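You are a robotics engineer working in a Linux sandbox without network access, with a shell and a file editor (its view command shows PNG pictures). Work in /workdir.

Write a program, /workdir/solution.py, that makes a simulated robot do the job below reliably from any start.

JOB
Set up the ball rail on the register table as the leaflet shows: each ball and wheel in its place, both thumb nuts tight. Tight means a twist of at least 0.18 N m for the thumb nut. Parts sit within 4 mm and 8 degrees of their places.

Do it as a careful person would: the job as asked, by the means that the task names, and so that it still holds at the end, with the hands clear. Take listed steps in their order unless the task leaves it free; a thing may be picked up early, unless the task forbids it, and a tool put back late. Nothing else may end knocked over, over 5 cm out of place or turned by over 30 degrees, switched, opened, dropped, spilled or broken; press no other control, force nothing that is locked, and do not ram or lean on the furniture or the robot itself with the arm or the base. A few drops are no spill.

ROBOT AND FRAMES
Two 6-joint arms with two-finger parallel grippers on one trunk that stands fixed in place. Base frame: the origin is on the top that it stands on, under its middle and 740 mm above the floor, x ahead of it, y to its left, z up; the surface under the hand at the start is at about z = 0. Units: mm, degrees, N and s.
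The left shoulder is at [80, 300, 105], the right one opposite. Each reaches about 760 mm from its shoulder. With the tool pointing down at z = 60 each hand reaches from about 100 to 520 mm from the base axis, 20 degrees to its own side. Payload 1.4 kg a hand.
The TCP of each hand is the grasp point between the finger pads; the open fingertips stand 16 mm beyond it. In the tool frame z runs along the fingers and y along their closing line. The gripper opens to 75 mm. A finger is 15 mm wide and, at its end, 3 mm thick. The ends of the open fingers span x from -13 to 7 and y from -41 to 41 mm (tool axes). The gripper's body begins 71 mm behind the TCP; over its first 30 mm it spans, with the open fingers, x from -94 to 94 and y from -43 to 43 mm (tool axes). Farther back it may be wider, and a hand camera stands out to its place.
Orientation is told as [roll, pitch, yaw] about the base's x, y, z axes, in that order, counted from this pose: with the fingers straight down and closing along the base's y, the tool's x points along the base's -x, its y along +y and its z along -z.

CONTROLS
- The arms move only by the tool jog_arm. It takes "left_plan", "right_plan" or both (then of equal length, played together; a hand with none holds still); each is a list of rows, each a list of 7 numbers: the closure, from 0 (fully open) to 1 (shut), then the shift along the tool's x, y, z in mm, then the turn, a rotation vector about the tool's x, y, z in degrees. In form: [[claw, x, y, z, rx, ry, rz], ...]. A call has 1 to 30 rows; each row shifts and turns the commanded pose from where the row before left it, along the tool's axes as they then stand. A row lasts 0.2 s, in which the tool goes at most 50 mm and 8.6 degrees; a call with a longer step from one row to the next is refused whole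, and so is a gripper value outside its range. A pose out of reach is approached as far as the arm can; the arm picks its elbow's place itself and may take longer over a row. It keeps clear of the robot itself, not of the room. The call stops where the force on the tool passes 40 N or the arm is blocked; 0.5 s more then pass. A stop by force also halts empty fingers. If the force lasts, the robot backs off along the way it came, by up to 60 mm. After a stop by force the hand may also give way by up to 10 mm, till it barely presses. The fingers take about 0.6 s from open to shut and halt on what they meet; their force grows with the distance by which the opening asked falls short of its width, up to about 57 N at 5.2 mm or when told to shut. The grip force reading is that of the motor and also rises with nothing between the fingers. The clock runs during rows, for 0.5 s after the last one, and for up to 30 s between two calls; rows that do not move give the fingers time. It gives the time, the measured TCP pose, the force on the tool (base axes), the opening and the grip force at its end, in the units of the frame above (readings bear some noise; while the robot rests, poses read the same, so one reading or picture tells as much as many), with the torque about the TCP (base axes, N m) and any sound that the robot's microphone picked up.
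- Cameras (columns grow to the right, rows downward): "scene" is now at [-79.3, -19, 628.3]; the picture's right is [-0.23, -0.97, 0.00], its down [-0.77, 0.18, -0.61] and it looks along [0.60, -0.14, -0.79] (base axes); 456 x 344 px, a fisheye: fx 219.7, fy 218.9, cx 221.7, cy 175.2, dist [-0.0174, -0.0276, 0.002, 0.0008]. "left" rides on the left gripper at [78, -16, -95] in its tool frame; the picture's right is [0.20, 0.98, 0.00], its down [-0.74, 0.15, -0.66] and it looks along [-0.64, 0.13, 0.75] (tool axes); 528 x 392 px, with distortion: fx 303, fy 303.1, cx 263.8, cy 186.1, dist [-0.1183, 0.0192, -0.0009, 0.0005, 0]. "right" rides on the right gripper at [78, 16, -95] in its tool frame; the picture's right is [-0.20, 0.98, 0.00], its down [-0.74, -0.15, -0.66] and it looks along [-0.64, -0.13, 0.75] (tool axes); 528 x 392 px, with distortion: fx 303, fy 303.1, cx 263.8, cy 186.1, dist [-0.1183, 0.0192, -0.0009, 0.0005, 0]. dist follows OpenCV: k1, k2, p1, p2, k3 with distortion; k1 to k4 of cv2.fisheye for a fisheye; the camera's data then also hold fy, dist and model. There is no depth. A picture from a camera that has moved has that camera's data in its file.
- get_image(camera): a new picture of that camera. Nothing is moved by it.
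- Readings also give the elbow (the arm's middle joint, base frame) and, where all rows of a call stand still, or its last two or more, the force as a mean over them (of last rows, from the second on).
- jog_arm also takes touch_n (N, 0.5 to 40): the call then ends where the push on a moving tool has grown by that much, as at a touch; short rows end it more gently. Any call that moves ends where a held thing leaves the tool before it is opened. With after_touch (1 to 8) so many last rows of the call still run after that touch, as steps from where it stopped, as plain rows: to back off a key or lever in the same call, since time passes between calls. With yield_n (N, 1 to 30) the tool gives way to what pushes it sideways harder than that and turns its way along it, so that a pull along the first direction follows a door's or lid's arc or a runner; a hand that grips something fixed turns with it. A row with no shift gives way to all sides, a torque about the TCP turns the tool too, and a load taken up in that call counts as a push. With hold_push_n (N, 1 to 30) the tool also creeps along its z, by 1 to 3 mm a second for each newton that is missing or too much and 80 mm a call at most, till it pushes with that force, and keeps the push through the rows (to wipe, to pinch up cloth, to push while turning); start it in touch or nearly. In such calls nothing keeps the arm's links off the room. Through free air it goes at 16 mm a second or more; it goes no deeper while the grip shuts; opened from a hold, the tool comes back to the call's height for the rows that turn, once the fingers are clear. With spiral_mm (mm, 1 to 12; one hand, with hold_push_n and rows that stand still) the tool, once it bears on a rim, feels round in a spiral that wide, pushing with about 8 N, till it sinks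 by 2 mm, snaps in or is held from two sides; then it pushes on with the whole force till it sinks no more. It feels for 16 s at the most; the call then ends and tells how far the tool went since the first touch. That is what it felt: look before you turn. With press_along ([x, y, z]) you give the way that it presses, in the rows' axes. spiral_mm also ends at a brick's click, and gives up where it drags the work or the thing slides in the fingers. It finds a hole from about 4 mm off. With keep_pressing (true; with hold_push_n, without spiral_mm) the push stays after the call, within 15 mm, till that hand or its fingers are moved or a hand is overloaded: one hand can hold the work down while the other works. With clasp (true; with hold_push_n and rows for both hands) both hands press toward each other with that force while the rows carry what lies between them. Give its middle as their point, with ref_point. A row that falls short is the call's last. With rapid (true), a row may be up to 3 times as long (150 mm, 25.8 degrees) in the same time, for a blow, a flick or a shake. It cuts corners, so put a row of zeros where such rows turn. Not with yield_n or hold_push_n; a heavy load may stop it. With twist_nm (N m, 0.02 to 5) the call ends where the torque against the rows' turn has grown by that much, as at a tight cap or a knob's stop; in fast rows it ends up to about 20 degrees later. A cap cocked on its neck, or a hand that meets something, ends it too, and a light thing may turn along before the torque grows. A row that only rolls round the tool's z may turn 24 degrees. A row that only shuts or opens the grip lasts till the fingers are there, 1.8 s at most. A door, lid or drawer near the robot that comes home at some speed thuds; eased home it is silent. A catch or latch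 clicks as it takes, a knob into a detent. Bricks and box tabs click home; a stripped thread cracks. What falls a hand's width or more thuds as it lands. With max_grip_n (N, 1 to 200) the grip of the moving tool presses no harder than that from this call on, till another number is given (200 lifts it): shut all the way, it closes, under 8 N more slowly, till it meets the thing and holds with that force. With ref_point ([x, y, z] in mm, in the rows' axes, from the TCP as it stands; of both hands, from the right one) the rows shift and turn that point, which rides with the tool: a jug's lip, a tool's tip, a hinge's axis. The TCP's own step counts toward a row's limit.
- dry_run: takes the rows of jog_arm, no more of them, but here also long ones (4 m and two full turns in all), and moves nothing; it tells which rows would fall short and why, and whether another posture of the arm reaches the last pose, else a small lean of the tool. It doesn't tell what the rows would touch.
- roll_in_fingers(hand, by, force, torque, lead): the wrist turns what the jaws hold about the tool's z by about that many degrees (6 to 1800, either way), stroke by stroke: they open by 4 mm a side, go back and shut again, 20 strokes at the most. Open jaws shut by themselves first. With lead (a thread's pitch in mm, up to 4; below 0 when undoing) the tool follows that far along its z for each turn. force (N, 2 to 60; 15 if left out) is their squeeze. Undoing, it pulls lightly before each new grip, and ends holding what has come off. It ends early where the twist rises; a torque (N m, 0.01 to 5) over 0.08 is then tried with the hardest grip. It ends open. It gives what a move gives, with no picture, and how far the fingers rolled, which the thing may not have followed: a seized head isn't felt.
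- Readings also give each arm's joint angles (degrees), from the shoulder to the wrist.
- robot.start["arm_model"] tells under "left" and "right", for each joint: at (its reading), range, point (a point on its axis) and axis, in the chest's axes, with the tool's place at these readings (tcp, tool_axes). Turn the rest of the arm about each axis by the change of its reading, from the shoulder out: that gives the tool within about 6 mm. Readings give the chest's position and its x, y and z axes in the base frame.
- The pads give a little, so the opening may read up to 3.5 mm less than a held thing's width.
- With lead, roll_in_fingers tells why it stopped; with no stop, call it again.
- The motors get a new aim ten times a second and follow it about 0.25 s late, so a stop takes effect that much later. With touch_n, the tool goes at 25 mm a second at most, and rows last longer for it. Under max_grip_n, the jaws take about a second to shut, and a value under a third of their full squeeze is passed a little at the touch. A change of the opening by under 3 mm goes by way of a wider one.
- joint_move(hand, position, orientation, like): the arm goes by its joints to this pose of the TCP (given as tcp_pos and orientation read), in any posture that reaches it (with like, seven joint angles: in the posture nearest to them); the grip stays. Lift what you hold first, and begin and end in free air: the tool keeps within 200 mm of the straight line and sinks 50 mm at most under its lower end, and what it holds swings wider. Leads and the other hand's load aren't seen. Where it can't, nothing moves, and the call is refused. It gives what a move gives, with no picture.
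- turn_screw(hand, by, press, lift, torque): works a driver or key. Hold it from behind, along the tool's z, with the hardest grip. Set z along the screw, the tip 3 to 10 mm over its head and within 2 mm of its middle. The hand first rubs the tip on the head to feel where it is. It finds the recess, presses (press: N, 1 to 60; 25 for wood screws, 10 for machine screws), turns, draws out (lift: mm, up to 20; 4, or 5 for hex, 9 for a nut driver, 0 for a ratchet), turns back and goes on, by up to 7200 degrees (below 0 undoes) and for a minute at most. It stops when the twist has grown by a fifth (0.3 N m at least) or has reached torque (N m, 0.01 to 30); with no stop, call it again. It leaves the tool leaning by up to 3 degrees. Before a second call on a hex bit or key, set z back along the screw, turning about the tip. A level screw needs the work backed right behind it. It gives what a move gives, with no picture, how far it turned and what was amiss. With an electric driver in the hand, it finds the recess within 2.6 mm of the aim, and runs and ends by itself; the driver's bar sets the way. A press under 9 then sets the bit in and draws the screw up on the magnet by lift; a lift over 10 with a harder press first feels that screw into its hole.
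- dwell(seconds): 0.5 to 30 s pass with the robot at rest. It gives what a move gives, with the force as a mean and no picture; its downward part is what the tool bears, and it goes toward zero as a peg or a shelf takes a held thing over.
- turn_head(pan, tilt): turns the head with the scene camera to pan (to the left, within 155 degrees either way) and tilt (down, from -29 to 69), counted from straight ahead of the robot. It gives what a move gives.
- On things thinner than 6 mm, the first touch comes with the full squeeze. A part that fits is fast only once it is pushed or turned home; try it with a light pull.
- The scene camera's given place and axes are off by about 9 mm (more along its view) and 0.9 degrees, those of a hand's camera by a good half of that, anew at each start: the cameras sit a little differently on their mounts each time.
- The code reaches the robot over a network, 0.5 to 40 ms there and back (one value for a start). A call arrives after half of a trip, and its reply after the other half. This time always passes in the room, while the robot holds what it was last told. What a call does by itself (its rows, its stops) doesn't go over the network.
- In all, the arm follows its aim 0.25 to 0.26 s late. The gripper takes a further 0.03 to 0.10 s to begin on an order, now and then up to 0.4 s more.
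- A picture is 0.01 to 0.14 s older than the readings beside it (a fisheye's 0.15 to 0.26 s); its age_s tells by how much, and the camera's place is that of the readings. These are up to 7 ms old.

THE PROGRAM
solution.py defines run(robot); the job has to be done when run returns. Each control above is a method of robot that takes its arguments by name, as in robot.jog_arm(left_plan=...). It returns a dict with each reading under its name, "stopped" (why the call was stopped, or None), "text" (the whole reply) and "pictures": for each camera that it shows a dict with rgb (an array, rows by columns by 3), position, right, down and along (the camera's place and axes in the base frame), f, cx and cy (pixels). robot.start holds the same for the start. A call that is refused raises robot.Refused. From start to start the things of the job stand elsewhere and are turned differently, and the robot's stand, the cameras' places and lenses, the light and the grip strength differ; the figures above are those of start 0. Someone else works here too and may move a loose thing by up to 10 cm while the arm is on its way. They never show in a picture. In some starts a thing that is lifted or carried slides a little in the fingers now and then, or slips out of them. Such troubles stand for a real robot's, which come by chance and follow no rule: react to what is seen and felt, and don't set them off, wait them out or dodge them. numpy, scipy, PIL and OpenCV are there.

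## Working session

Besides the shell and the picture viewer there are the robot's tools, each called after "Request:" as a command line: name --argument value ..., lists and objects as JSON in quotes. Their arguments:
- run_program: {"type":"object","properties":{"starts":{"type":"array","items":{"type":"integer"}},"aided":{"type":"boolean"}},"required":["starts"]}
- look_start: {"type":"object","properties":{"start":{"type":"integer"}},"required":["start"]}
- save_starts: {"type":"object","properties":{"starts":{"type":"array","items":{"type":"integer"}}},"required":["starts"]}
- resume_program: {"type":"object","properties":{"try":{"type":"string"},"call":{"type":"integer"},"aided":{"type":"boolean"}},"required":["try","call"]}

Start 0 reads:
time: 0.0
left_tcp_pos: [396.6, 297.1, 116.0]
left_orientation: [-0.2, 1.5, 0.0]
left_ft_force: [0.2, -0.5, 0.6]
left_moment: [0.01, 0.0, -0.01]
left_width: 74.9
left_grip_force: 0.0
left_joint angles: [0.3, 25.8, 0.0, 75.2, 80.5, 89.8, 0.3]
left_elbow: [195.2, 298.8, 342.9]
right_tcp_pos: [394.9, -297.4, 123.4]
right_orientation: [0.0, 2.1, -0.1]
right_ft_force: [0.2, 0.3, -0.1]
right_moment: [0.01, -0.02, 0.03]
right_width: 74.9
right_grip_force: 0.1
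right_joint angles: [0.3, 26.1, 0.0, 73.2, 82.8, 89.9, 0.4]
right_elbow: [195.9, -299.0, 342.1]
chest position: [0.1, -0.2, 105.0]
chest axes: [[1.0, 0.0, 0.0], [0.0, 1.0, 0.0], [0.0, 0.0, 1.0]]
head pan, tilt: [-13.3, 52.1]
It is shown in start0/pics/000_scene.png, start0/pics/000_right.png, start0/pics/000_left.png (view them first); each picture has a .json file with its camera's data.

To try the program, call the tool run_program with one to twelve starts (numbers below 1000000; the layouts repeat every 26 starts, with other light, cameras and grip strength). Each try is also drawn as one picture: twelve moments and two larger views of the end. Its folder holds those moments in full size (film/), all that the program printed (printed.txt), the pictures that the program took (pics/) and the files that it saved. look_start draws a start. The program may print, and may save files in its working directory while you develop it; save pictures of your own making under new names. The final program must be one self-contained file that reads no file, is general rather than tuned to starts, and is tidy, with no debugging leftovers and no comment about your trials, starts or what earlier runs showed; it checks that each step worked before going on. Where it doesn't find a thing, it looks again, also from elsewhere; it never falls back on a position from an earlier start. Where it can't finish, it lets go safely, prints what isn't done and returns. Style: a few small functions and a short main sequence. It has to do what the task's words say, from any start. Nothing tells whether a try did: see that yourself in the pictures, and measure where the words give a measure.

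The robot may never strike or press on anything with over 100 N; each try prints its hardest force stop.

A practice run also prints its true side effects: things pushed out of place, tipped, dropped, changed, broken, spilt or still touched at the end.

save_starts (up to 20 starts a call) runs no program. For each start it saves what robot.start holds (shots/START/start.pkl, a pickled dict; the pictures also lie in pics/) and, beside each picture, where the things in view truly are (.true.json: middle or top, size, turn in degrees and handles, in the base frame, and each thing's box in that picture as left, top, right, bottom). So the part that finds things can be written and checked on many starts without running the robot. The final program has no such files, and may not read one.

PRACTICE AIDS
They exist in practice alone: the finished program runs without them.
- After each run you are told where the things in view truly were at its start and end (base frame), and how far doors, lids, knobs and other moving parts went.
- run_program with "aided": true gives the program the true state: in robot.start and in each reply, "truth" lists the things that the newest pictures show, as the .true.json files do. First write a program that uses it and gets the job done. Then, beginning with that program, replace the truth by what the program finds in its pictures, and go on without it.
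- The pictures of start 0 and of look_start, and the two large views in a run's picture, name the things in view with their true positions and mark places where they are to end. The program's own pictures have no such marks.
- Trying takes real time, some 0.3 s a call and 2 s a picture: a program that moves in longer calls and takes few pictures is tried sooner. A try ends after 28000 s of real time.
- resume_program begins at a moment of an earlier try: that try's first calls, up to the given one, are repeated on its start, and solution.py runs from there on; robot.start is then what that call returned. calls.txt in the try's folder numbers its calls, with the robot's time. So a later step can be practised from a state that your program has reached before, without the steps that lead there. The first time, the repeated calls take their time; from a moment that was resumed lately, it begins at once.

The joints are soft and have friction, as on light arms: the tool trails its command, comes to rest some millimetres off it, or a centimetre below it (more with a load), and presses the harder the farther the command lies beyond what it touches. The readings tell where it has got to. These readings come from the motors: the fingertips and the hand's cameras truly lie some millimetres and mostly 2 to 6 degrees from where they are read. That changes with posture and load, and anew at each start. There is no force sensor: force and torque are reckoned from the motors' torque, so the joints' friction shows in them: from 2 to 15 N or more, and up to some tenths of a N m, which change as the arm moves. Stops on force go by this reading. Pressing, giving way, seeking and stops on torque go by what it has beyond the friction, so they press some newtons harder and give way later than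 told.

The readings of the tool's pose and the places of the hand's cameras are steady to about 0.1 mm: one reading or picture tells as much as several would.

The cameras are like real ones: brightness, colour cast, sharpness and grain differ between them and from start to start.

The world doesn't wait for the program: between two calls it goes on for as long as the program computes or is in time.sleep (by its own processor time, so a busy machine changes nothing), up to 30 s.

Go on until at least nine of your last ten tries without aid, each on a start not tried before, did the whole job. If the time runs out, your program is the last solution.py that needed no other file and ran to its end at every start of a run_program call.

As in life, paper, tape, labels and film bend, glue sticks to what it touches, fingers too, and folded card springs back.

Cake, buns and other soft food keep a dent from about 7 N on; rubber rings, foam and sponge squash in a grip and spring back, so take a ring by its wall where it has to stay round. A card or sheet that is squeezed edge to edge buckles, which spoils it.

```bash
cd /workdir && ls -laR . | head -50 && for f in start0/pics/*.json; do echo $f; cat $f; echo; done; nproc; free -g; python3 -c "import cv2, scipy, numpy; print(cv2.__version__, scipy.__version__, numpy.__version__)"
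```

```text
.:
total 16
drwxr-xr-x  4 agent agent 4096 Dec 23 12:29 .
drwxr-xr-x 22 root  root  4096 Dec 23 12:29 ..
drwxr-xr-x  2 agent agent 4096 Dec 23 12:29 pics
drwxr-xr-x  3 agent agent 4096 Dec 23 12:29 start0

./pics:
total 8
drwxr-xr-x 2 agent agent 4096 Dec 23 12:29 .
drwxr-xr-x 4 agent agent 4096 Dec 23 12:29 ..

./start0:
total 12
drwxr-xr-x 3 agent agent 4096 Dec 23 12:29 .
drwxr-xr-x 4 agent agent 4096 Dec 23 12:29 ..
drwxr-xr-x 2 agent agent 4096 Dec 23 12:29 pics

./start0/pics:
total 724
drwxr-xr-x 2 agent agent   4096 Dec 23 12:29 .
drwxr-xr-x 3 agent agent   4096 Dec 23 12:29 ..
-rw-r--r-- 1 agent agent    273 Jan  1  1970 000_left.json
-rw-r--r-- 1 agent agent 245045 Jan  1  1970 000_left.png
-rw-r--r-- 1 agent agent    276 Jan  1  1970 000_right.json
-rw-r--r-- 1 agent agent 255927 Jan  1  1970 000_right.png
-rw-r--r-- 1 agent agent    269 Jan  1  1970 000_scene.json
-rw-r--r-- 1 agent agent 213520 Jan  1  1970 000_scene.png
start0/pics/000_left.json
{"position": [320.6, 281.6, 214.0], "right": [-0.2025, 0.9793, 0.0016], "down": [0.7553, 0.1551, 0.6368], "along": [0.6234, 0.1301, -0.771], "f": 303.0, "cx": 263.8, "cy": 186.1, "fy": 303.1, "dist": [-0.1183, 0.0192, -0.0009, 0.0005, 0], "model": "radial", "age_s": 0.128}
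start0/pics/000_right.json
{"position": [321.0, -281.0, 221.3], "right": [0.2038, 0.9789, -0.007], "down": [0.7618, -0.1541, 0.6292], "along": [0.6149, -0.1336, -0.7772], "f": 303.0, "cx": 263.8, "cy": 186.1, "fy": 303.1, "dist": [-0.1183, 0.0192, -0.0009, 0.0005, 0], "model": "radial", "age_s": 0.113}
start0/pics/000_scene.json
{"position": [-79.3, -19.0, 628.3], "right": [-0.23, -0.9732, 0.0], "down": [-0.7679, 0.1815, -0.6144], "along": [0.5979, -0.1413, -0.789], "f": 219.7, "cx": 221.7, "cy": 175.2, "fy": 218.9, "dist": [-0.0174, -0.0276, 0.002, 0.0008], "model": "fisheye", "age_s": 0.165}
2
               total        used        free      shared  buff/cache   available
Mem:               3           0           3           0           0           3
Swap:              0           0           0
4.12.0 1.16.1 2.3.5
```

View /workdir/start0/pics/000_scene.png

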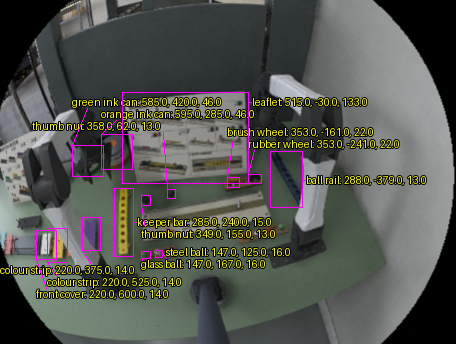

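View /workdir/start0/pics/000_right.png

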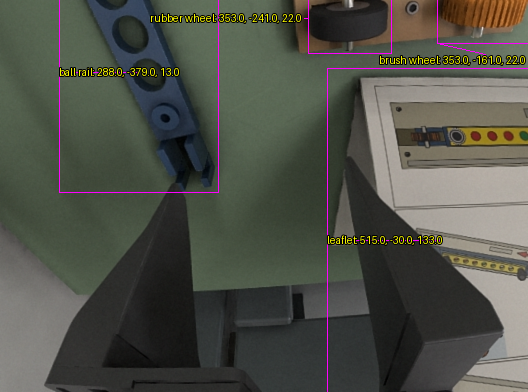

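View /workdir/start0/pics/000_left.png

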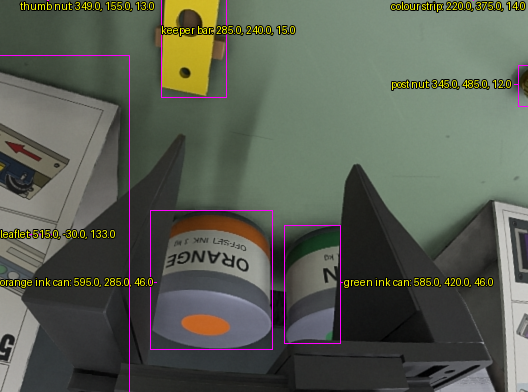

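Request:
save_starts --starts '[0,1,2,3,4,5,6,7,8,9,10,11,12,13,14,15,16,17,18,19]'

```text
shots/0: start.pkl, pics/000_scene.true.json, pics/000_right.true.json, pics/000_left.true.json
shots/1: start.pkl, pics/000_scene.true.json, pics/000_right.true.json, pics/000_left.true.json
shots/2: start.pkl, pics/000_scene.true.json, pics/000_right.true.json, pics/000_left.true.json
shots/3: start.pkl, pics/000_scene.true.json, pics/000_right.true.json, pics/000_left.true.json
shots/4: start.pkl, pics/000_scene.true.json, pics/000_right.true.json, pics/000_left.true.json
shots/5: start.pkl, pics/000_scene.true.json, pics/000_right.true.json, pics/000_left.true.json
shots/6: start.pkl, pics/000_scene.true.json, pics/000_right.true.json, pics/000_left.true.json
shots/7: start.pkl, pics/000_scene.true.json, pics/000_right.true.json, pics/000_left.true.json
shots/8: start.pkl, pics/000_scene.true.json, pics/000_right.true.json, pics/000_left.true.json
shots/9: start.pkl, pics/000_scene.true.json, pics/000_right.true.json, pics/000_left.true.json
shots/10: start.pkl, pics/000_scene.true.json, pics/000_right.true.json, pics/000_left.true.json
shots/11: start.pkl, pics/000_scene.true.json, pics/000_right.true.json, pics/000_left.true.json
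shots/12: start.pkl, pics/000_scene.true.json, pics/000_right.true.json, pics/000_left.true.json
shots/13: start.pkl, pics/000_scene.true.json, pics/000_right.true.json, pics/000_left.true.json
shots/14: start.pkl, pics/000_scene.true.json, pics/000_right.true.json, pics/000_left.true.json
shots/15: start.pkl, pics/000_scene.true.json, pics/000_right.true.json, pics/000_left.true.json
shots/16: start.pkl, pics/000_scene.true.json, pics/000_right.true.json, pics/000_left.true.json
shots/17: start.pkl, pics/000_scene.true.json, pics/000_right.true.json, pics/000_left.true.json
shots/18: start.pkl, pics/000_scene.true.json, pics/000_right.true.json, pics/000_left.true.json
shots/19: start.pkl, pics/000_scene.true.json, pics/000_right.true.json, pics/000_left.true.json
```

Request:
look_start --start 1

```text
time: 0.0
left_tcp_pos: [398.1, 297.3, 111.4]
left_orientation: [-0.2, 1.0, 0.0]
left_ft_force: [-0.1, -0.6, 0.1]
left_moment: [0.0, 0.0, -0.03]
left_width: 75.0
left_grip_force: 0.1
left_joint angles: [0.3, 25.6, 0.0, 76.4, 79.0, 89.8, 0.4]
left_elbow: [193.9, 299.0, 342.9]
right_tcp_pos: [398.0, -297.3, 119.0]
right_orientation: [0.1, 1.7, 0.0]
right_ft_force: [0.1, 0.5, 0.1]
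right_moment: [0.02, -0.05, -0.04]
right_width: 75.0
right_grip_force: 0.0
right_joint angles: [0.4, 26.4, 0.0, 73.6, 81.7, 89.9, 0.4]
right_elbow: [197.1, -299.0, 341.1]
chest position: [0.0, -0.2, 105.0]
chest axes: [[1.0, 0.0, 0.0], [0.0, 1.0, 0.0], [0.0, 0.0, 1.0]]
head pan, tilt: [17.4, 67.7]
pictures: runs/002_start1/pics/000_scene.png, runs/002_start1/pics/000_right.png, runs/002_start1/pics/000_left.png
```

```bash
cd /workdir && ls shots/0 shots/0/pics && cat shots/0/pics/000_scene.true.json; echo; python3 -c "
import pickle
d=pickle.load(open('shots/0/start.pkl','rb'))
for k,v in d.items():
    if k=='pictures':
        for c,p in v.items(): print(c,{kk:(vv if kk!='rgb' else vv.shape) for kk,vv in p.items()})
    else: print(k,repr(v))
"
```

```text
shots/0:
pics
start.pkl

shots/0/pics:
000_left.json
000_left.png
000_left.true.json
000_right.json
000_right.png
000_right.true.json
000_scene.json
000_scene.png
000_scene.true.json
{"time_s": 0.0, "things": [{"name": "ball rail", "centre": [288.0, -379.0, 13.0], "size": [358.0, 34.0, 26.0], "yaw": 4.0, "tilt": 0, "foot_top_z": [0.0, 26.0], "box": [270, 151, 302, 207]}, {"name": "keeper bar", "centre": [285.0, 240.0, 15.0], "size": [256.0, 30.0, 6.0], "yaw": 0.0, "tilt": 0, "foot_top_z": [12.0, 18.0], "box": [114, 188, 133, 256]}, {"name": "steel ball", "centre": [147.0, 125.0, 16.0], "size": [22.0, 22.0, 22.0], "yaw": -90.0, "tilt": 0, "foot_top_z": [5.0, 27.0], "box": [155, 250, 162, 257]}, {"name": "glass ball", "centre": [147.0, 167.0, 16.0], "size": [22.0, 22.0, 22.0], "yaw": -90.0, "tilt": 0, "foot_top_z": [5.0, 27.0], "box": [141, 251, 150, 258]}, {"name": "rubber wheel", "centre": [353.0, -241.0, 22.0], "size": [44.0, 36.0, 44.0], "yaw": -90.0, "tilt": 2, "foot_top_z": [-1.0, 45.0], "box": [248, 174, 261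, 183]}, {"name": "brush wheel", "centre": [353.0, -161.0, 22.0], "size": [44.0, 36.0, 44.0], "yaw": -90.0, "tilt": 2, "foot_top_z": [-1.0, 45.0], "box": [227, 177, 239, 187]}, {"name": "thumb nut", "centre": [349.0, 155.0, 13.0], "size": [28.0, 27.0, 26.0], "yaw": -157.0, "tilt": 0, "foot_top_z": [0.0, 26.0], "handles": [[349.0, 155.0, 20.0]], "box": [141, 195, 150, 205]}, {"name": "thumb nut", "centre": [358.0, 62.0, 13.0], "size": [28.0, 27.0, 26.0], "yaw": 164.0, "tilt": 0, "foot_top_z": [0.0, 26.0], "handles": [[358.0, 62.0, 20.0]], "box": [167, 189, 175, 198]}, {"name": "orange ink can", "centre": [595.0, 285.0, 46.0], "size": [119.0, 119.0, 92.0], "yaw": -80.0, "tilt": 0, "foot_top_z": [0.0, 92.0], "box": [101, 134, 132, 169]}, {"name": "colour strip", "centre": [220.0, 375.0, 14.0], "size": [165.0, 50.0, 3.0], "yaw": 0.0, "tilt": 0, "foot_top_z": [12.0, 15.0], "box": [82, 217, 100, 250]}, {"name": "post nut", "centre": [345.0, 485.0, 12.0], "size": [24.0, 23.0, 23.0], "yaw": -180.0, "tilt": 0, "foot_top_z": [0.0, 23.0], "handles": [[345.0, 485.0, 17.0]]}, {"name": "green ink can", "centre": [585.0, 420.0, 46.0], "size": [119.0, 119.0, 92.0], "yaw": -87.0, "tilt": 0, "foot_top_z": [0.0, 92.0], "box": [72, 145, 103, 176]}, {"name": "leaflet", "centre": [515.0, -30.0, 133.0], "size": [420.0, 193.0, 265.0], "yaw": -96.0, "tilt": 0, "foot_top_z": [0.0, 265.0], "box": [122, 92, 248, 183]}, {"name": "colour strip", "centre": [220.0, 525.0, 14.0], "size": [121.0, 50.0, 3.0], "yaw": 0.0, "tilt": 0, "foot_top_z": [12.0, 15.0], "box": [47, 228, 67, 262]}, {"name": "front cover", "centre": [220.0, 600.0, 14.0], "size": [88.0, 50.0, 3.0], "yaw": 0.0, "tilt": 0, "foot_top_z": [12.0, 15.0], "box": [36, 230, 56, 259]}]}
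stopped None
text 'time: 0.0\nleft_tcp_pos: [396.6, 297.1, 116.0]\nleft_orientation: [-0.2, 1.5, 0.0]\nleft_ft_force: [0.2, -0.5, 0.6]\nleft_moment: [0.01, 0.0, -0.01]\nleft_width: 74.9\nleft_grip_force: 0.0\nleft_joint angles: [0.3, 25.8, 0.0, 75.2, 80.5, 89.8, 0.3]\nleft_elbow: [195.2, 298.8, 342.9]\nright_tcp_pos: [394.9, -297.4, 123.4]\nright_orientation: [0.0, 2.1, -0.1]\nright_ft_force: [0.2, 0.3, -0.1]\nright_moment: [0.01, -0.02, 0.03]\nright_width: 74.9\nright_grip_force: 0.1\nright_joint angles: [0.3, 26.1, 0.0, 73.2, 82.8, 89.9, 0.4]\nright_elbow: [195.9, -299.0, 342.1]\nchest position: [0.1, -0.2, 105.0]\nchest axes: [[1.0, 0.0, 0.0], [0.0, 1.0, 0.0], [0.0, 0.0, 1.0]]\nhead pan, tilt: [-13.3, 52.1]'
time 0.0
left_tcp_pos [396.6, 297.1, 116.0]
left_orientation [-0.2, 1.5, 0.0]
left_ft_force [0.2, -0.5, 0.6]
left_moment [0.01, 0.0, -0.01]
left_width 74.9
left_grip_force 0.0
left_joint angles [0.3, 25.8, 0.0, 75.2, 80.5, 89.8, 0.3]
left_elbow [195.2, 298.8, 342.9]
right_tcp_pos [394.9, -297.4, 123.4]
right_orientation [0.0, 2.1, -0.1]
right_ft_force [0.2, 0.3, -0.1]
right_moment [0.01, -0.02, 0.03]
right_width 74.9
right_grip_force 0.1
right_joint angles [0.3, 26.1, 0.0, 73.2, 82.8, 89.9, 0.4]
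right_elbow [195.9, -299.0, 342.1]
chest position [0.1, -0.2, 105.0]
chest axes [[1.0, 0.0, 0.0], [0.0, 1.0, 0.0], [0.0, 0.0, 1.0]]
head pan, tilt [-13.3, 52.1]
scene {'position': array([-79.3, -19. , 628.3]), 'right': array([-0.23  , -0.9732,  0.    ]), 'down': array([-0.7679,  0.1815, -0.6144]), 'along': array([ 0.5979, -0.1413, -0.789 ]), 'f': 219.7, 'cx': 221.7, 'cy': 175.2, 'fy': 218.9, 'dist': array([-0.0174, -0.0276,  0.002 ,  0.0008]), 'model': 'fisheye', 'age_s': 0.165, 'rgb': (344, 456, 3)}
right {'position': array([ 321. , -281. ,  221.3]), 'right': array([ 0.2038,  0.9789, -0.007 ]), 'down': array([ 0.7618, -0.1541,  0.6292]), 'along': array([ 0.6149, -0.1336, -0.7772]), 'f': 303.0, 'cx': 263.8, 'cy': 186.1, 'fy': 303.1, 'dist': array([-0.1183,  0.0192, -0.0009,  0.0005,  0.    ]), 'model': 'radial', 'age_s': 0.113, 'rgb': (392, 528, 3)}
left {'position': array([320.6, 281.6, 214. ]), 'right': array([-0.2025,  0.9793,  0.0016]), 'down': array([0.7553, 0.1551, 0.6368]), 'along': array([ 0.6234,  0.1301, -0.771 ]), 'f': 303.0, 'cx': 263.8, 'cy': 186.1, 'fy': 303.1, 'dist': array([-0.1183,  0.0192, -0.0009,  0.0005,  0.    ]), 'model': 'radial', 'age_s': 0.128, 'rgb': (392, 528, 3)}
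arm_model {'left': {'at': [0.34, 25.78, 0.0, 75.19, 80.52, 89.77, 0.3], 'range': [[-148.0, 173.0], [-88.0, 118.0], [0.0, 0.0], [2.0, 175.0], [-88.0, 88.0], [2.0, 178.0], [-118.0, 118.0]], 'point': [[60.0, 300.0, -40.9], [80.0, 299.9, 0.0], [80.0, 299.9, 0.0], [194.8, 299.2, 237.8], [446.8, 297.7, 250.0], [484.3, 297.5, 175.0], [443.9, 297.6, 140.8]], 'axis': [[0.0, 0.0, -1.0], [0.006, 1.0, 0.0], [0.0, 0.0, 0.0], [0.006, 1.0, 0.0], [0.006, 1.0, 0.0], [0.9996, -0.006, -0.0259], [0.0259, 0.0038, 0.9997]], 'slides': [False, False, False, False, False, False, False], 'tcp': [396.5, 297.1, 11.0], 'tool_axes': [[-0.9997, 0.0007, 0.0259], [0.0006, 1.0, -0.0038], [-0.0259, -0.0038, -0.9997]]}, 'right': {'at': [0.33, 26.06, 0.0, 73.21, 82.81, 89.95, 0.4], 'range': [[-148.0, 173.0], [-88.0, 118.0], [0.0, 0.0], [2.0, 175.0], [-88.0, 88.0], [2.0, 178.0], [-118.0, 118.0]], 'point': [[60.0, -300.0, -40.9], [80.0, -299.9, 0.0], [80.0, -299.9, 0.0], [196.0, -299.2, 237.2], [447.4, -297.8, 257.0], [484.2, -297.6, 181.6], [443.5, -297.8, 147.7]], 'axis': [[0.0, 0.0, 1.0], [-0.0057, 1.0, 0.0], [0.0, 0.0, 0.0], [-0.0057, 1.0, 0.0], [-0.0057, 1.0, 0.0], [-0.9993, -0.0057, 0.0362], [-0.0362, 0.0007, -0.9993]], 'slides': [False, False, False, False, False, False, False], 'tcp': [394.8, -297.6, 18.4], 'tool_axes': [[-0.9993, 0.0013, 0.0362], [0.0013, 1.0, 0.0006], [-0.0362, 0.0007, -0.9993]]}}
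```

View /workdir/runs/002_start1/pics/000_scene.png

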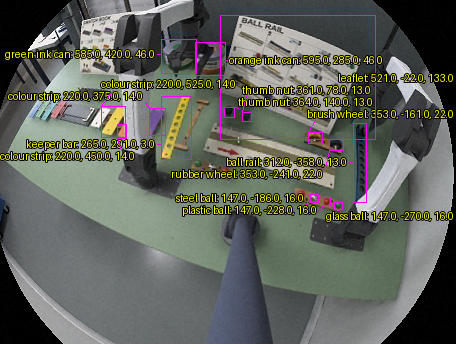

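```bash
cd /workdir && mkdir -p v && python3 -c "
import pickle,cv2,json,numpy as np
for s in range(20):
    d=pickle.load(open(f'shots/{s}/start.pkl','rb'))
    print('---',s,d['text'].split('\n')[-1], d['pictures']['scene']['position'], d['left_tcp_pos'], d['right_tcp_pos'])
    seen=set()
    for c in ['scene','left','right']:
        for t in json.load(open(f'shots/{s}/pics/000_{c}.true.json'))['things']:
            k=(t['name'],tuple(t['centre']))
            if k in seen or any(w in t['name'] for w in ['strip','cover','ink','post']): continue
            seen.add(k); print('  ',t['name'],t['centre'],t['size'],t['yaw'],t['tilt'])
    cv2.imwrite(f'v/s{s}.png',cv2.resize(d['pictures']['scene']['rgb'][...,::-1],None,fx=3,fy=3,interpolation=cv2.INTER_CUBIC))
"
```

```text
--- 0 head pan, tilt: [-13.3, 52.1] [-79.3 -19.  628.3] [396.6, 297.1, 116.0] [394.9, -297.4, 123.4]
   ball rail [288.0, -379.0, 13.0] [358.0, 34.0, 26.0] 4.0 0
   keeper bar [285.0, 240.0, 15.0] [256.0, 30.0, 6.0] 0.0 0
   steel ball [147.0, 125.0, 16.0] [22.0, 22.0, 22.0] -90.0 0
   glass ball [147.0, 167.0, 16.0] [22.0, 22.0, 22.0] -90.0 0
   rubber wheel [353.0, -241.0, 22.0] [44.0, 36.0, 44.0] -90.0 2
   brush wheel [353.0, -161.0, 22.0] [44.0, 36.0, 44.0] -90.0 2
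   thumb nut [349.0, 155.0, 13.0] [28.0, 27.0, 26.0] -157.0 0
   thumb nut [358.0, 62.0, 13.0] [28.0, 27.0, 26.0] 164.0 0
   leaflet [515.0, -30.0, 133.0] [420.0, 193.0, 265.0] -96.0 0
--- 1 head pan, tilt: [17.4, 67.7] [-100.6   18.7  608.4] [398.1, 297.3, 111.4] [398.0, -297.3, 119.0]
   ball rail [312.0, -358.0, 13.0] [358.0, 34.0, 26.0] 1.0 0
   keeper bar [265.0, 291.0, 3.0] [256.0, 30.0, 6.0] 8.0 0
   steel ball [147.0, -186.0, 16.0] [22.0, 22.0, 22.0] -90.0 0
   glass ball [147.0, -270.0, 16.0] [22.0, 22.0, 22.0] -90.0 0
   plastic ball [147.0, -228.0, 16.0] [22.0, 22.0, 22.0] -90.0 0
   rubber wheel [353.0, -241.0, 22.0] [44.0, 36.0, 44.0] -90.0 2
   brush wheel [353.0, -161.0, 22.0] [44.0, 36.0, 44.0] -90.0 2
   thumb nut [364.0, 140.0, 13.0] [28.0, 27.0, 26.0] 162.0 0
   thumb nut [361.0, 78.0, 13.0] [28.0, 27.0, 26.0] -171.0 0
   leaflet [521.0, -22.0, 133.0] [420.0, 193.0, 265.0] -97.0 0
--- 2 head pan, tilt: [-13.5, 41.0] [-68.6 -21.9 645.4] [397.4, 296.8, 113.6] [397.7, -297.7, 120.7]
   ball rail [363.0, -411.0, 13.0] [358.0, 34.0, 26.0] 0.0 0
   keeper bar [275.0, 240.0, 3.0] [256.0, 30.0, 6.0] 14.0 0
   steel ball [197.0, 75.0, 16.0] [22.0, 22.0, 22.0] -90.0 0
   glass ball [197.0, 117.0, 16.0] [22.0, 22.0, 22.0] -90.0 0
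   plastic ball [197.0, 33.0, 16.0] [22.0, 22.0, 22.0] -90.0 0
   rubber wheel [403.0, -291.0, 22.0] [44.0, 36.0, 44.0] -90.0 2
   brush wheel [403.0, -211.0, 22.0] [44.0, 36.0, 44.0] -90.0 2
   thumb nut [416.0, 131.0, 13.0] [28.0, 27.0, 26.0] -169.0 0
   thumb nut [440.0, -27.0, 13.0] [28.0, 27.0, 26.0] -164.0 0
   leaflet [599.0, -123.0, 133.0] [420.0, 193.0, 265.0] -93.0 0
--- 3 head pan, tilt: [5.9, 68.8] [-99.8   6.3 607.2] [397.9, 297.2, 121.2] [398.1, -297.3, 124.2]
   ball rail [233.0, -379.0, 13.0] [358.0, 34.0, 26.0] 0.0 0
   keeper bar [263.0, 287.0, 3.0] [256.0, 30.0, 6.0] 6.0 0
   rubber wheel [353.0, -241.0, 22.0] [44.0, 36.0, 44.0] -90.0 2
   brush wheel [353.0, -161.0, 22.0] [44.0, 36.0, 44.0] -90.0 2
   thumb nut [351.0, 176.0, 13.0] [28.0, 27.0, 26.0] 178.0 0
   thumb nut [358.0, 119.0, 13.0] [28.0, 27.0, 26.0] -148.0 0
   leaflet [520.0, -62.0, 133.0] [420.0, 193.0, 265.0] -84.0 0
--- 4 head pan, tilt: [5.3, 43.1] [-68.3   8.4 642.1] [396.6, 296.8, 113.3] [397.6, -297.6, 120.7]
   ball rail [296.0, -365.0, 13.0] [358.0, 34.0, 26.0] 9.0 0
   keeper bar [285.0, 240.0, 15.0] [256.0, 30.0, 6.0] 0.0 0
   steel ball [147.0, -186.0, 16.0] [22.0, 22.0, 22.0] -90.0 0
   steel ball [147.0, 125.0, 16.0] [22.0, 22.0, 22.0] -90.0 0
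   glass ball [147.0, 167.0, 16.0] [22.0, 22.0, 22.0] -90.0 0
   glass ball [147.0, -270.0, 16.0] [22.0, 22.0, 22.0] -90.0 0
   plastic ball [147.0, -144.0, 16.0] [22.0, 22.0, 22.0] -90.0 0
   plastic ball [147.0, 83.0, 16.0] [22.0, 22.0, 22.0] -90.0 0
   plastic ball [147.0, -228.0, 16.0] [22.0, 22.0, 22.0] -90.0 0
   rubber wheel [353.0, -241.0, 22.0] [44.0, 36.0, 44.0] -90.0 2
   brush wheel [353.0, -161.0, 22.0] [44.0, 36.0, 44.0] -90.0 2
   thumb nut [331.0, 188.0, 13.0] [28.0, 27.0, 26.0] -170.0 0
   thumb nut [378.0, 40.0, 13.0] [28.0, 27.0, 26.0] -154.0 0
--- 5 head pan, tilt: [-12.7, 53.7] [-81.  -17.7 626. ] [398.2, 297.2, 112.9] [398.1, -296.7, 119.9]
   ball rail [307.0, -414.0, 13.0] [358.0, 34.0, 26.0] 16.0 0
   keeper bar [278.0, 234.0, 3.0] [256.0, 30.0, 6.0] 4.0 0
   rubber wheel [403.0, -291.0, 22.0] [44.0, 36.0, 44.0] -90.0 2
   brush wheel [403.0, -211.0, 22.0] [44.0, 36.0, 44.0] -90.0 2
   thumb nut [393.0, 124.0, 13.0] [28.0, 27.0, 26.0] 170.0 0
   thumb nut [401.0, 24.0, 13.0] [28.0, 27.0, 26.0] 163.0 0
   leaflet [573.0, -85.0, 133.0] [420.0, 193.0, 265.0] -83.0 0
--- 6 head pan, tilt: [-17.1, 51.9] [-80.5 -24.5 628.5] [397.2, 297.5, 105.4] [398.2, -296.8, 120.6]
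   ball rail [306.0, -357.0, 13.0] [358.0, 34.0, 26.0] -12.0 0
   keeper bar [268.0, 237.0, 15.0] [256.0, 30.0, 6.0] 2.0 0
   steel ball [147.0, 125.0, 16.0] [22.0, 22.0, 22.0] -90.0 0
   glass ball [147.0, 167.0, 16.0] [22.0, 22.0, 22.0] -90.0 0
   plastic ball [147.0, 83.0, 16.0] [22.0, 22.0, 22.0] -90.0 0
   rubber wheel [353.0, -241.0, 22.0] [44.0, 36.0, 44.0] -90.0 2
   brush wheel [353.0, -161.0, 22.0] [44.0, 36.0, 44.0] -90.0 2
   thumb nut [357.0, 186.0, 13.0] [28.0, 27.0, 26.0] 173.0 0
   thumb nut [343.0, 58.0, 13.0] [28.0, 27.0, 26.0] 160.0 0
   leaflet [548.0, -67.0, 133.0] [420.0, 193.0, 265.0] -86.0 0
--- 7 head pan, tilt: [14.8, 39.0] [-67.6  24.5 648.8] [396.4, 297.0, 112.4] [398.5, -297.6, 119.1]
   ball rail [417.0, -328.0, 13.0] [358.0, 34.0, 26.0] -9.0 0
   keeper bar [285.0, 240.0, 15.0] [256.0, 30.0, 6.0] 0.0 0
   steel ball [147.0, -186.0, 16.0] [22.0, 22.0, 22.0] -90.0 0
   steel ball [147.0, 125.0, 16.0] [22.0, 22.0, 22.0] -90.0 0
   glass ball [147.0, 167.0, 16.0] [22.0, 22.0, 22.0] -90.0 0
   glass ball [147.0, -270.0, 16.0] [22.0, 22.0, 22.0] -90.0 0
   plastic ball [147.0, -144.0, 16.0] [22.0, 22.0, 22.0] -90.0 0
   plastic ball [147.0, 83.0, 16.0] [22.0, 22.0, 22.0] -90.0 0
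   plastic ball [147.0, -228.0, 16.0] [22.0, 22.0, 22.0] -90.0 0
   rubber wheel [353.0, -241.0, 22.0] [44.0, 36.0, 44.0] -90.0 2
   brush wheel [353.0, -161.0, 22.0] [44.0, 36.0, 44.0] -90.0 2
   thumb nut [345.0, 166.0, 13.0] [28.0, 27.0, 26.0] 155.0 0
   thumb nut [368.0, 69.0, 13.0] [28.0, 27.0, 26.0] -161.0 0
--- 8 head pan, tilt: [-4.9, 47.5] [-72.4  -7.5 635.1] [398.7, 297.2, 112.1] [397.0, -297.1, 123.9]
   ball rail [280.0, -374.0, 13.0] [358.0, 34.0, 26.0] 4.0 0
   keeper bar [285.0, 240.0, 15.0] [256.0, 30.0, 6.0] 0.0 0
   steel ball [147.0, 125.0, 16.0] [22.0, 22.0, 22.0] -90.0 0
   glass ball [147.0, 167.0, 16.0] [22.0, 22.0, 22.0] -90.0 0
   plastic ball [147.0, 83.0, 16.0] [22.0, 22.0, 22.0] -90.0 0
   rubber wheel [353.0, -241.0, 22.0] [44.0, 36.0, 44.0] -90.0 2
   brush wheel [353.0, -161.0, 22.0] [44.0, 36.0, 44.0] -90.0 2
   thumb nut [355.0, 155.0, 13.0] [28.0, 27.0, 26.0] 176.0 0
   thumb nut [364.0, 84.0, 13.0] [28.0, 27.0, 26.0] -166.0 0
   leaflet [505.0, -56.0, 133.0] [420.0, 193.0, 265.0] -88.0 0
--- 9 head pan, tilt: [-4.7, 37.8] [-59.9  -8.2 647.9] [397.7, 297.2, 121.7] [398.1, -297.2, 120.3]
   ball rail [354.0, -374.0, 13.0] [358.0, 34.0, 26.0] -10.0 0
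   keeper bar [285.0, 240.0, 15.0] [256.0, 30.0, 6.0] 0.0 0
   steel ball [147.0, -186.0, 16.0] [22.0, 22.0, 22.0] -90.0 0
   steel ball [147.0, 125.0, 16.0] [22.0, 22.0, 22.0] -90.0 0
   glass ball [147.0, 167.0, 16.0] [22.0, 22.0, 22.0] -90.0 0
   glass ball [147.0, -270.0, 16.0] [22.0, 22.0, 22.0] -90.0 0
   plastic ball [147.0, -144.0, 16.0] [22.0, 22.0, 22.0] -90.0 0
   plastic ball [147.0, 83.0, 16.0] [22.0, 22.0, 22.0] -90.0 0
   plastic ball [147.0, -228.0, 16.0] [22.0, 22.0, 22.0] -90.0 0
   rubber wheel [353.0, -241.0, 22.0] [44.0, 36.0, 44.0] -90.0 2
   brush wheel [353.0, -161.0, 22.0] [44.0, 36.0, 44.0] -90.0 2
   thumb nut [384.0, 180.0, 13.0] [28.0, 27.0, 26.0] -144.0 0
   thumb nut [352.0, 98.0, 13.0] [28.0, 27.0, 26.0] -160.0 0
--- 10 head pan, tilt: [-2.4, 64.8] [-93.8  -2.8 611.7] [398.0, 297.1, 123.5] [399.2, -297.1, 126.1]
   ball rail [387.0, -353.0, 13.0] [358.0, 34.0, 26.0] 6.0 0
   keeper bar [285.0, 240.0, 15.0] [256.0, 30.0, 6.0] 0.0 0
   rubber wheel [353.0, -241.0, 22.0] [44.0, 36.0, 44.0] -90.0 2
   brush wheel [353.0, -161.0, 22.0] [44.0, 36.0, 44.0] -90.0 2
   thumb nut [373.0, 173.0, 13.0] [28.0, 27.0, 26.0] -144.0 0
   thumb nut [353.0, 60.0, 13.0] [28.0, 27.0, 26.0] -176.0 0
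   leaflet [514.0, -87.0, 133.0] [420.0, 193.0, 265.0] -88.0 0
--- 11 head pan, tilt: [7.2, 68.6] [-99.8   7.6 607.4] [399.5, 297.0, 117.8] [397.7, -297.1, 120.3]
   ball rail [501.0, -330.0, 13.0] [358.0, 34.0, 26.0] -8.0 0
   keeper bar [335.0, 240.0, 15.0] [256.0, 30.0, 6.0] 0.0 0
   rubber wheel [403.0, -241.0, 22.0] [44.0, 36.0, 44.0] -90.0 2
   brush wheel [403.0, -161.0, 22.0] [44.0, 36.0, 44.0] -90.0 2
   thumb nut [443.0, 185.0, 13.0] [28.0, 27.0, 26.0] 175.0 0
   thumb nut [400.0, 80.0, 13.0] [28.0, 27.0, 26.0] 173.0 0
   leaflet [542.0, -62.0, 133.0] [420.0, 193.0, 265.0] -91.0 0
--- 12 head pan, tilt: [-6.4, 68.3] [-99.   -6.9 607.8] [396.6, 297.2, 112.2] [398.5, -297.1, 119.3]
   ball rail [387.0, -348.0, 13.0] [358.0, 34.0, 26.0] 5.0 0
   keeper bar [285.0, 240.0, 15.0] [256.0, 30.0, 6.0] 0.0 0
   rubber wheel [353.0, -241.0, 22.0] [44.0, 36.0, 44.0] -90.0 2
   brush wheel [353.0, -161.0, 22.0] [44.0, 36.0, 44.0] -90.0 2
   thumb nut [364.0, 143.0, 13.0] [28.0, 27.0, 26.0] -172.0 0
   thumb nut [375.0, 12.0, 13.0] [28.0, 27.0, 26.0] 173.0 0
   leaflet [515.0, -56.0, 133.0] [420.0, 193.0, 265.0] -87.0 0
--- 13 head pan, tilt: [-24.4, 53.9] [-86.4 -33.3 625.7] [397.1, 297.2, 101.7] [398.7, -297.3, 120.2]
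   ball rail [291.0, -372.0, 13.0] [358.0, 34.0, 26.0] 2.0 0
   keeper bar [248.0, 288.0, 3.0] [256.0, 30.0, 6.0] 1.0 0
   steel ball [147.0, 125.0, 16.0] [22.0, 22.0, 22.0] -90.0 0
   glass ball [147.0, 167.0, 16.0] [22.0, 22.0, 22.0] -90.0 0
   plastic ball [147.0, 83.0, 16.0] [22.0, 22.0, 22.0] -90.0 0
   rubber wheel [353.0, -241.0, 22.0] [44.0, 36.0, 44.0] -90.0 2
   brush wheel [353.0, -161.0, 22.0] [44.0, 36.0, 44.0] -90.0 2
   thumb nut [371.0, 151.0, 13.0] [28.0, 27.0, 26.0] 173.0 0
   thumb nut [356.0, 86.0, 13.0] [28.0, 27.0, 26.0] 172.0 0
   leaflet [525.0, -77.0, 133.0] [420.0, 193.0, 265.0] -93.0 0
--- 14 head pan, tilt: [-1.0, 55.1] [-80.7  -1.3 624. ] [398.2, 296.7, 104.7] [397.8, -296.7, 127.6]
   ball rail [364.0, -351.0, 13.0] [358.0, 34.0, 26.0] -5.0 0
   keeper bar [376.0, 283.0, 3.0] [256.0, 30.0, 6.0] -5.0 0
   rubber wheel [403.0, -241.0, 22.0] [44.0, 36.0, 44.0] -90.0 2
   brush wheel [403.0, -161.0, 22.0] [44.0, 36.0, 44.0] -90.0 2
   thumb nut [432.0, 198.0, 13.0] [28.0, 27.0, 26.0] 169.0 0
   thumb nut [410.0, 3.0, 13.0] [28.0, 27.0, 26.0] -177.0 0
   leaflet [570.0, -67.0, 133.0] [420.0, 193.0, 265.0] -96.0 0
--- 15 head pan, tilt: [-10.1, 68.8] [-100.4  -10.6  607.3] [396.6, 296.9, 112.3] [398.4, -296.9, 119.0]
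   ball rail [314.0, -425.0, 13.0] [358.0, 34.0, 26.0] 9.0 0
   keeper bar [335.0, 190.0, 15.0] [256.0, 30.0, 6.0] 0.0 0
   rubber wheel [403.0, -291.0, 22.0] [44.0, 36.0, 44.0] -90.0 2
   brush wheel [403.0, -211.0, 22.0] [44.0, 36.0, 44.0] -90.0 2
   thumb nut [449.0, 1.0, 13.0] [28.0, 27.0, 26.0] 175.0 0
   thumb nut [439.0, 58.0, 13.0] [28.0, 27.0, 26.0] 152.0 0
   leaflet [600.0, -136.0, 133.0] [420.0, 193.0, 265.0] -89.0 0
--- 16 head pan, tilt: [-7.0, 38.3] [-64.6 -11.7 649.9] [394.6, 297.0, 113.0] [398.3, -297.4, 119.3]
   ball rail [356.0, -357.0, 13.0] [358.0, 34.0, 26.0] 9.0 0
   keeper bar [285.0, 240.0, 15.0] [256.0, 30.0, 6.0] 0.0 0
   steel ball [147.0, -186.0, 16.0] [22.0, 22.0, 22.0] -90.0 0
   steel ball [147.0, 125.0, 16.0] [22.0, 22.0, 22.0] -90.0 0
   glass ball [147.0, 167.0, 16.0] [22.0, 22.0, 22.0] -90.0 0
   glass ball [147.0, -270.0, 16.0] [22.0, 22.0, 22.0] -90.0 0
   plastic ball [147.0, -144.0, 16.0] [22.0, 22.0, 22.0] -90.0 0
   plastic ball [147.0, 83.0, 16.0] [22.0, 22.0, 22.0] -90.0 0
   plastic ball [147.0, -228.0, 16.0] [22.0, 22.0, 22.0] -90.0 0
   rubber wheel [353.0, -241.0, 22.0] [44.0, 36.0, 44.0] -90.0 2
   brush wheel [353.0, -161.0, 22.0] [44.0, 36.0, 44.0] -90.0 2
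   thumb nut [384.0, 151.0, 13.0] [28.0, 27.0, 26.0] 158.0 0
   thumb nut [341.0, 60.0, 13.0] [28.0, 27.0, 26.0] 177.0 0
--- 17 head pan, tilt: [4.9, 68.8] [-99.6   5.2 607.3] [397.1, 296.7, 115.0] [397.0, -297.4, 122.3]
   ball rail [399.0, -392.0, 13.0] [358.0, 34.0, 26.0] 6.0 0
   keeper bar [353.0, 234.0, 3.0] [256.0, 30.0, 6.0] -3.0 0
   rubber wheel [403.0, -291.0, 22.0] [44.0, 36.0, 44.0] -90.0 2
   brush wheel [403.0, -211.0, 22.0] [44.0, 36.0, 44.0] -90.0 2
   thumb nut [399.0, 105.0, 13.0] [28.0, 27.0, 26.0] -172.0 0
   thumb nut [409.0, -3.0, 13.0] [28.0, 27.0, 26.0] 163.0 0
   leaflet [552.0, -70.0, 133.0] [420.0, 193.0, 265.0] -94.0 0
--- 18 head pan, tilt: [-10.4, 51.0] [-77.3 -15.2 629.8] [397.8, 299.7, 113.2] [398.2, -297.0, 119.7]
   ball rail [356.0, -324.0, 13.0] [358.0, 34.0, 26.0] 1.0 0
   keeper bar [285.0, 240.0, 15.0] [256.0, 30.0, 6.0] 0.0 0
   steel ball [147.0, 125.0, 16.0] [22.0, 22.0, 22.0] -90.0 0
   glass ball [147.0, 167.0, 16.0] [22.0, 22.0, 22.0] -90.0 0
   rubber wheel [353.0, -241.0, 22.0] [44.0, 36.0, 44.0] -90.0 2
   brush wheel [353.0, -161.0, 22.0] [44.0, 36.0, 44.0] -90.0 2
   thumb nut [374.0, 158.0, 13.0] [28.0, 27.0, 26.0] -158.0 0
   thumb nut [368.0, 95.0, 13.0] [28.0, 27.0, 26.0] 143.0 0
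   leaflet [552.0, -68.0, 133.0] [420.0, 193.0, 265.0] -89.0 0
--- 19 head pan, tilt: [-24.7, 45.8] [-78.7 -37.4 637.7] [399.2, 297.1, 115.1] [398.1, -297.2, 118.3]
   ball rail [355.0, -355.0, 13.0] [358.0, 34.0, 26.0] -16.0 0
   keeper bar [292.0, 291.0, 3.0] [256.0, 30.0, 6.0] -6.0 0
   steel ball [147.0, 125.0, 16.0] [22.0, 22.0, 22.0] -90.0 0
   glass ball [147.0, 167.0, 16.0] [22.0, 22.0, 22.0] -90.0 0
   plastic ball [147.0, 83.0, 16.0] [22.0, 22.0, 22.0] -90.0 0
   rubber wheel [353.0, -241.0, 22.0] [44.0, 36.0, 44.0] -90.0 2
   brush wheel [353.0, -161.0, 22.0] [44.0, 36.0, 44.0] -90.0 2
   thumb nut [371.0, 195.0, 13.0] [28.0, 27.0, 26.0] -163.0 0
   thumb nut [360.0, 9.0, 13.0] [28.0, 27.0, 26.0] -173.0 0
   leaflet [530.0, -39.0, 133.0] [420.0, 193.0, 265.0] -85.0 0
```

View /workdir/v/s0.png

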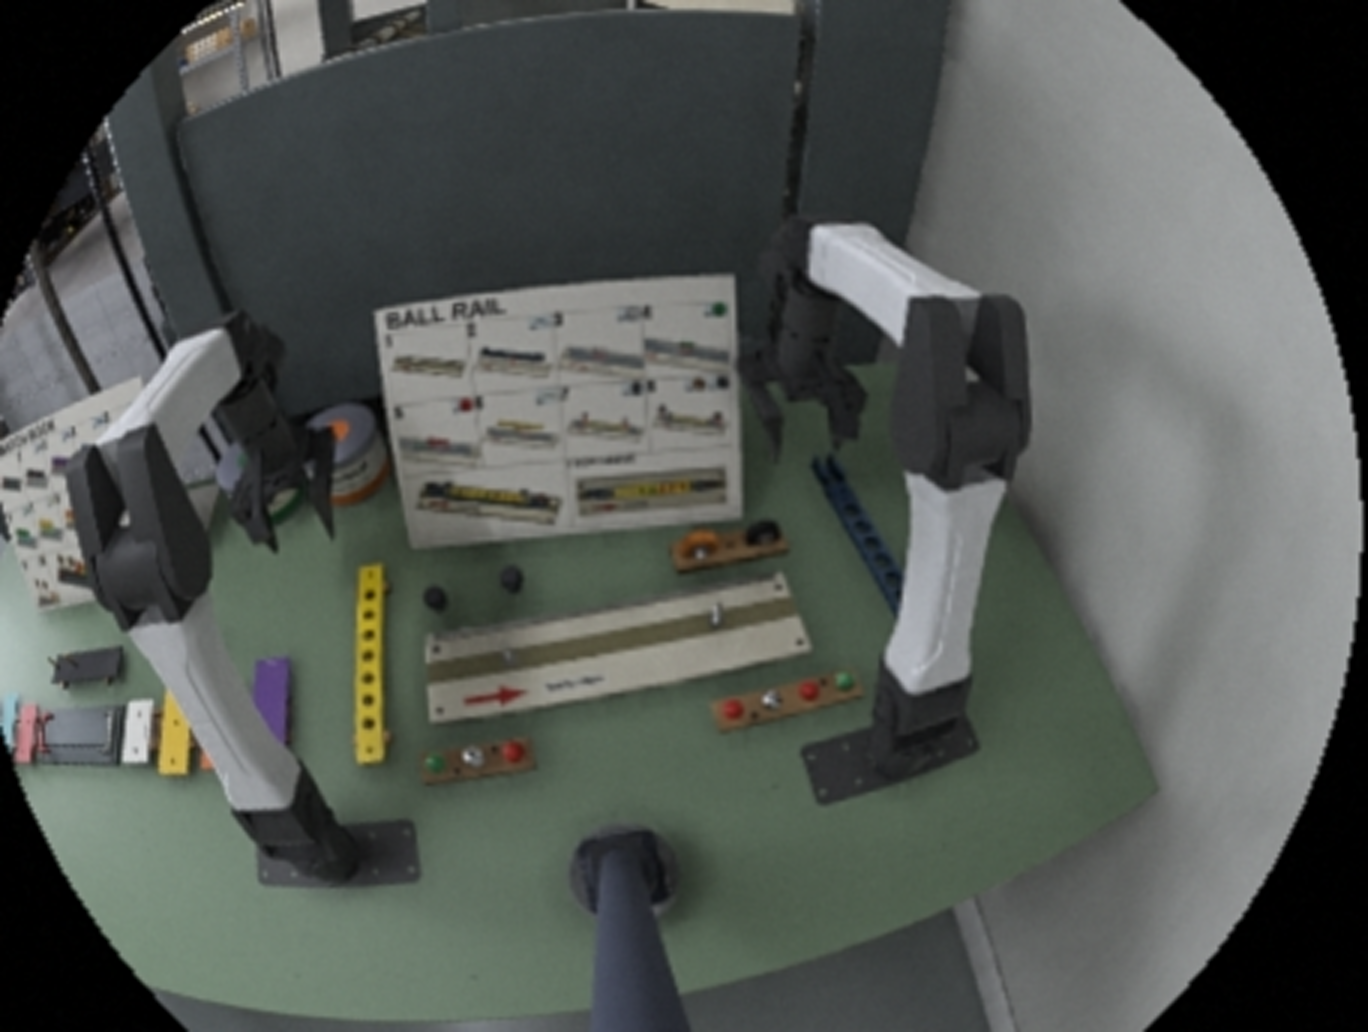

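```bash
cd /workdir && cat > solution.py <<'EOF'
import numpy as np, os, sys, pickle
from scipy.spatial.transform import Rotation as Rot
R0=np.diag([-1.,1,-1])
def ori(o): return Rot.from_euler('xyz',o,degrees=True).as_matrix()@R0
def run(robot):
    print(os.getcwd(), os.listdir('.'), [m for m in dir(robot) if not m.startswith('_')])
    st=robot.start
    cmd={h:(np.array(st[h+'_tcp_pos']),ori(st[h+'_orientation'])) for h in ('left','right')}
    def go(h,p,o,claw=0):
        p0,Ra=cmd[h]; p=np.array(p,float); Rb=ori(o)
        rv=Rot.from_matrix(Ra.T@Rb).as_rotvec()
        n=int(max(np.linalg.norm(p-p0)/35,np.degrees(np.linalg.norm(rv))/7))+1
        rows=[];R=Ra
        for i in range(n):
            rows.append([claw,*(R.T@(p-p0)/n),*np.degrees(rv/n)]); R=R@Rot.from_rotvec(rv/n).as_matrix()
        r=robot.jog_arm(**{h+'_plan':[[float(x) for x in row] for row in rows]})
        cmd[h]=(p,Rb)
        print(h,p,o,'->',r[h+'_tcp_pos'],r[h+'_orientation'],r['stopped'],r[h+'_ft_force'],r[h+'_joint angles'],list(r.get('pictures',{})),r['time'])
        return r
    r=go('left',[350,250,200],[0,0,0]); print(r['text'])
    for p in ([440,110,225],[440,20,225],[385,20,150],[385,110,150],[335,110,80],[335,20,80]):
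        go('left',p,[0,-15,-8]); r=robot.get_image(camera='left')
    print(r['text'], r.keys())
    go('left',[300,300,150],[0,0,0])
    go('right',[350,-250,200],[0,0,0])
    for p in ([430,-170,225],[430,-80,225],[375,-80,150],[375,-170,150],[325,-170,90],[325,-80,90]):
        go('right',p,[0,-15,5]); robot.get_image(camera='right')
EOF
```

```text
(no output)
```

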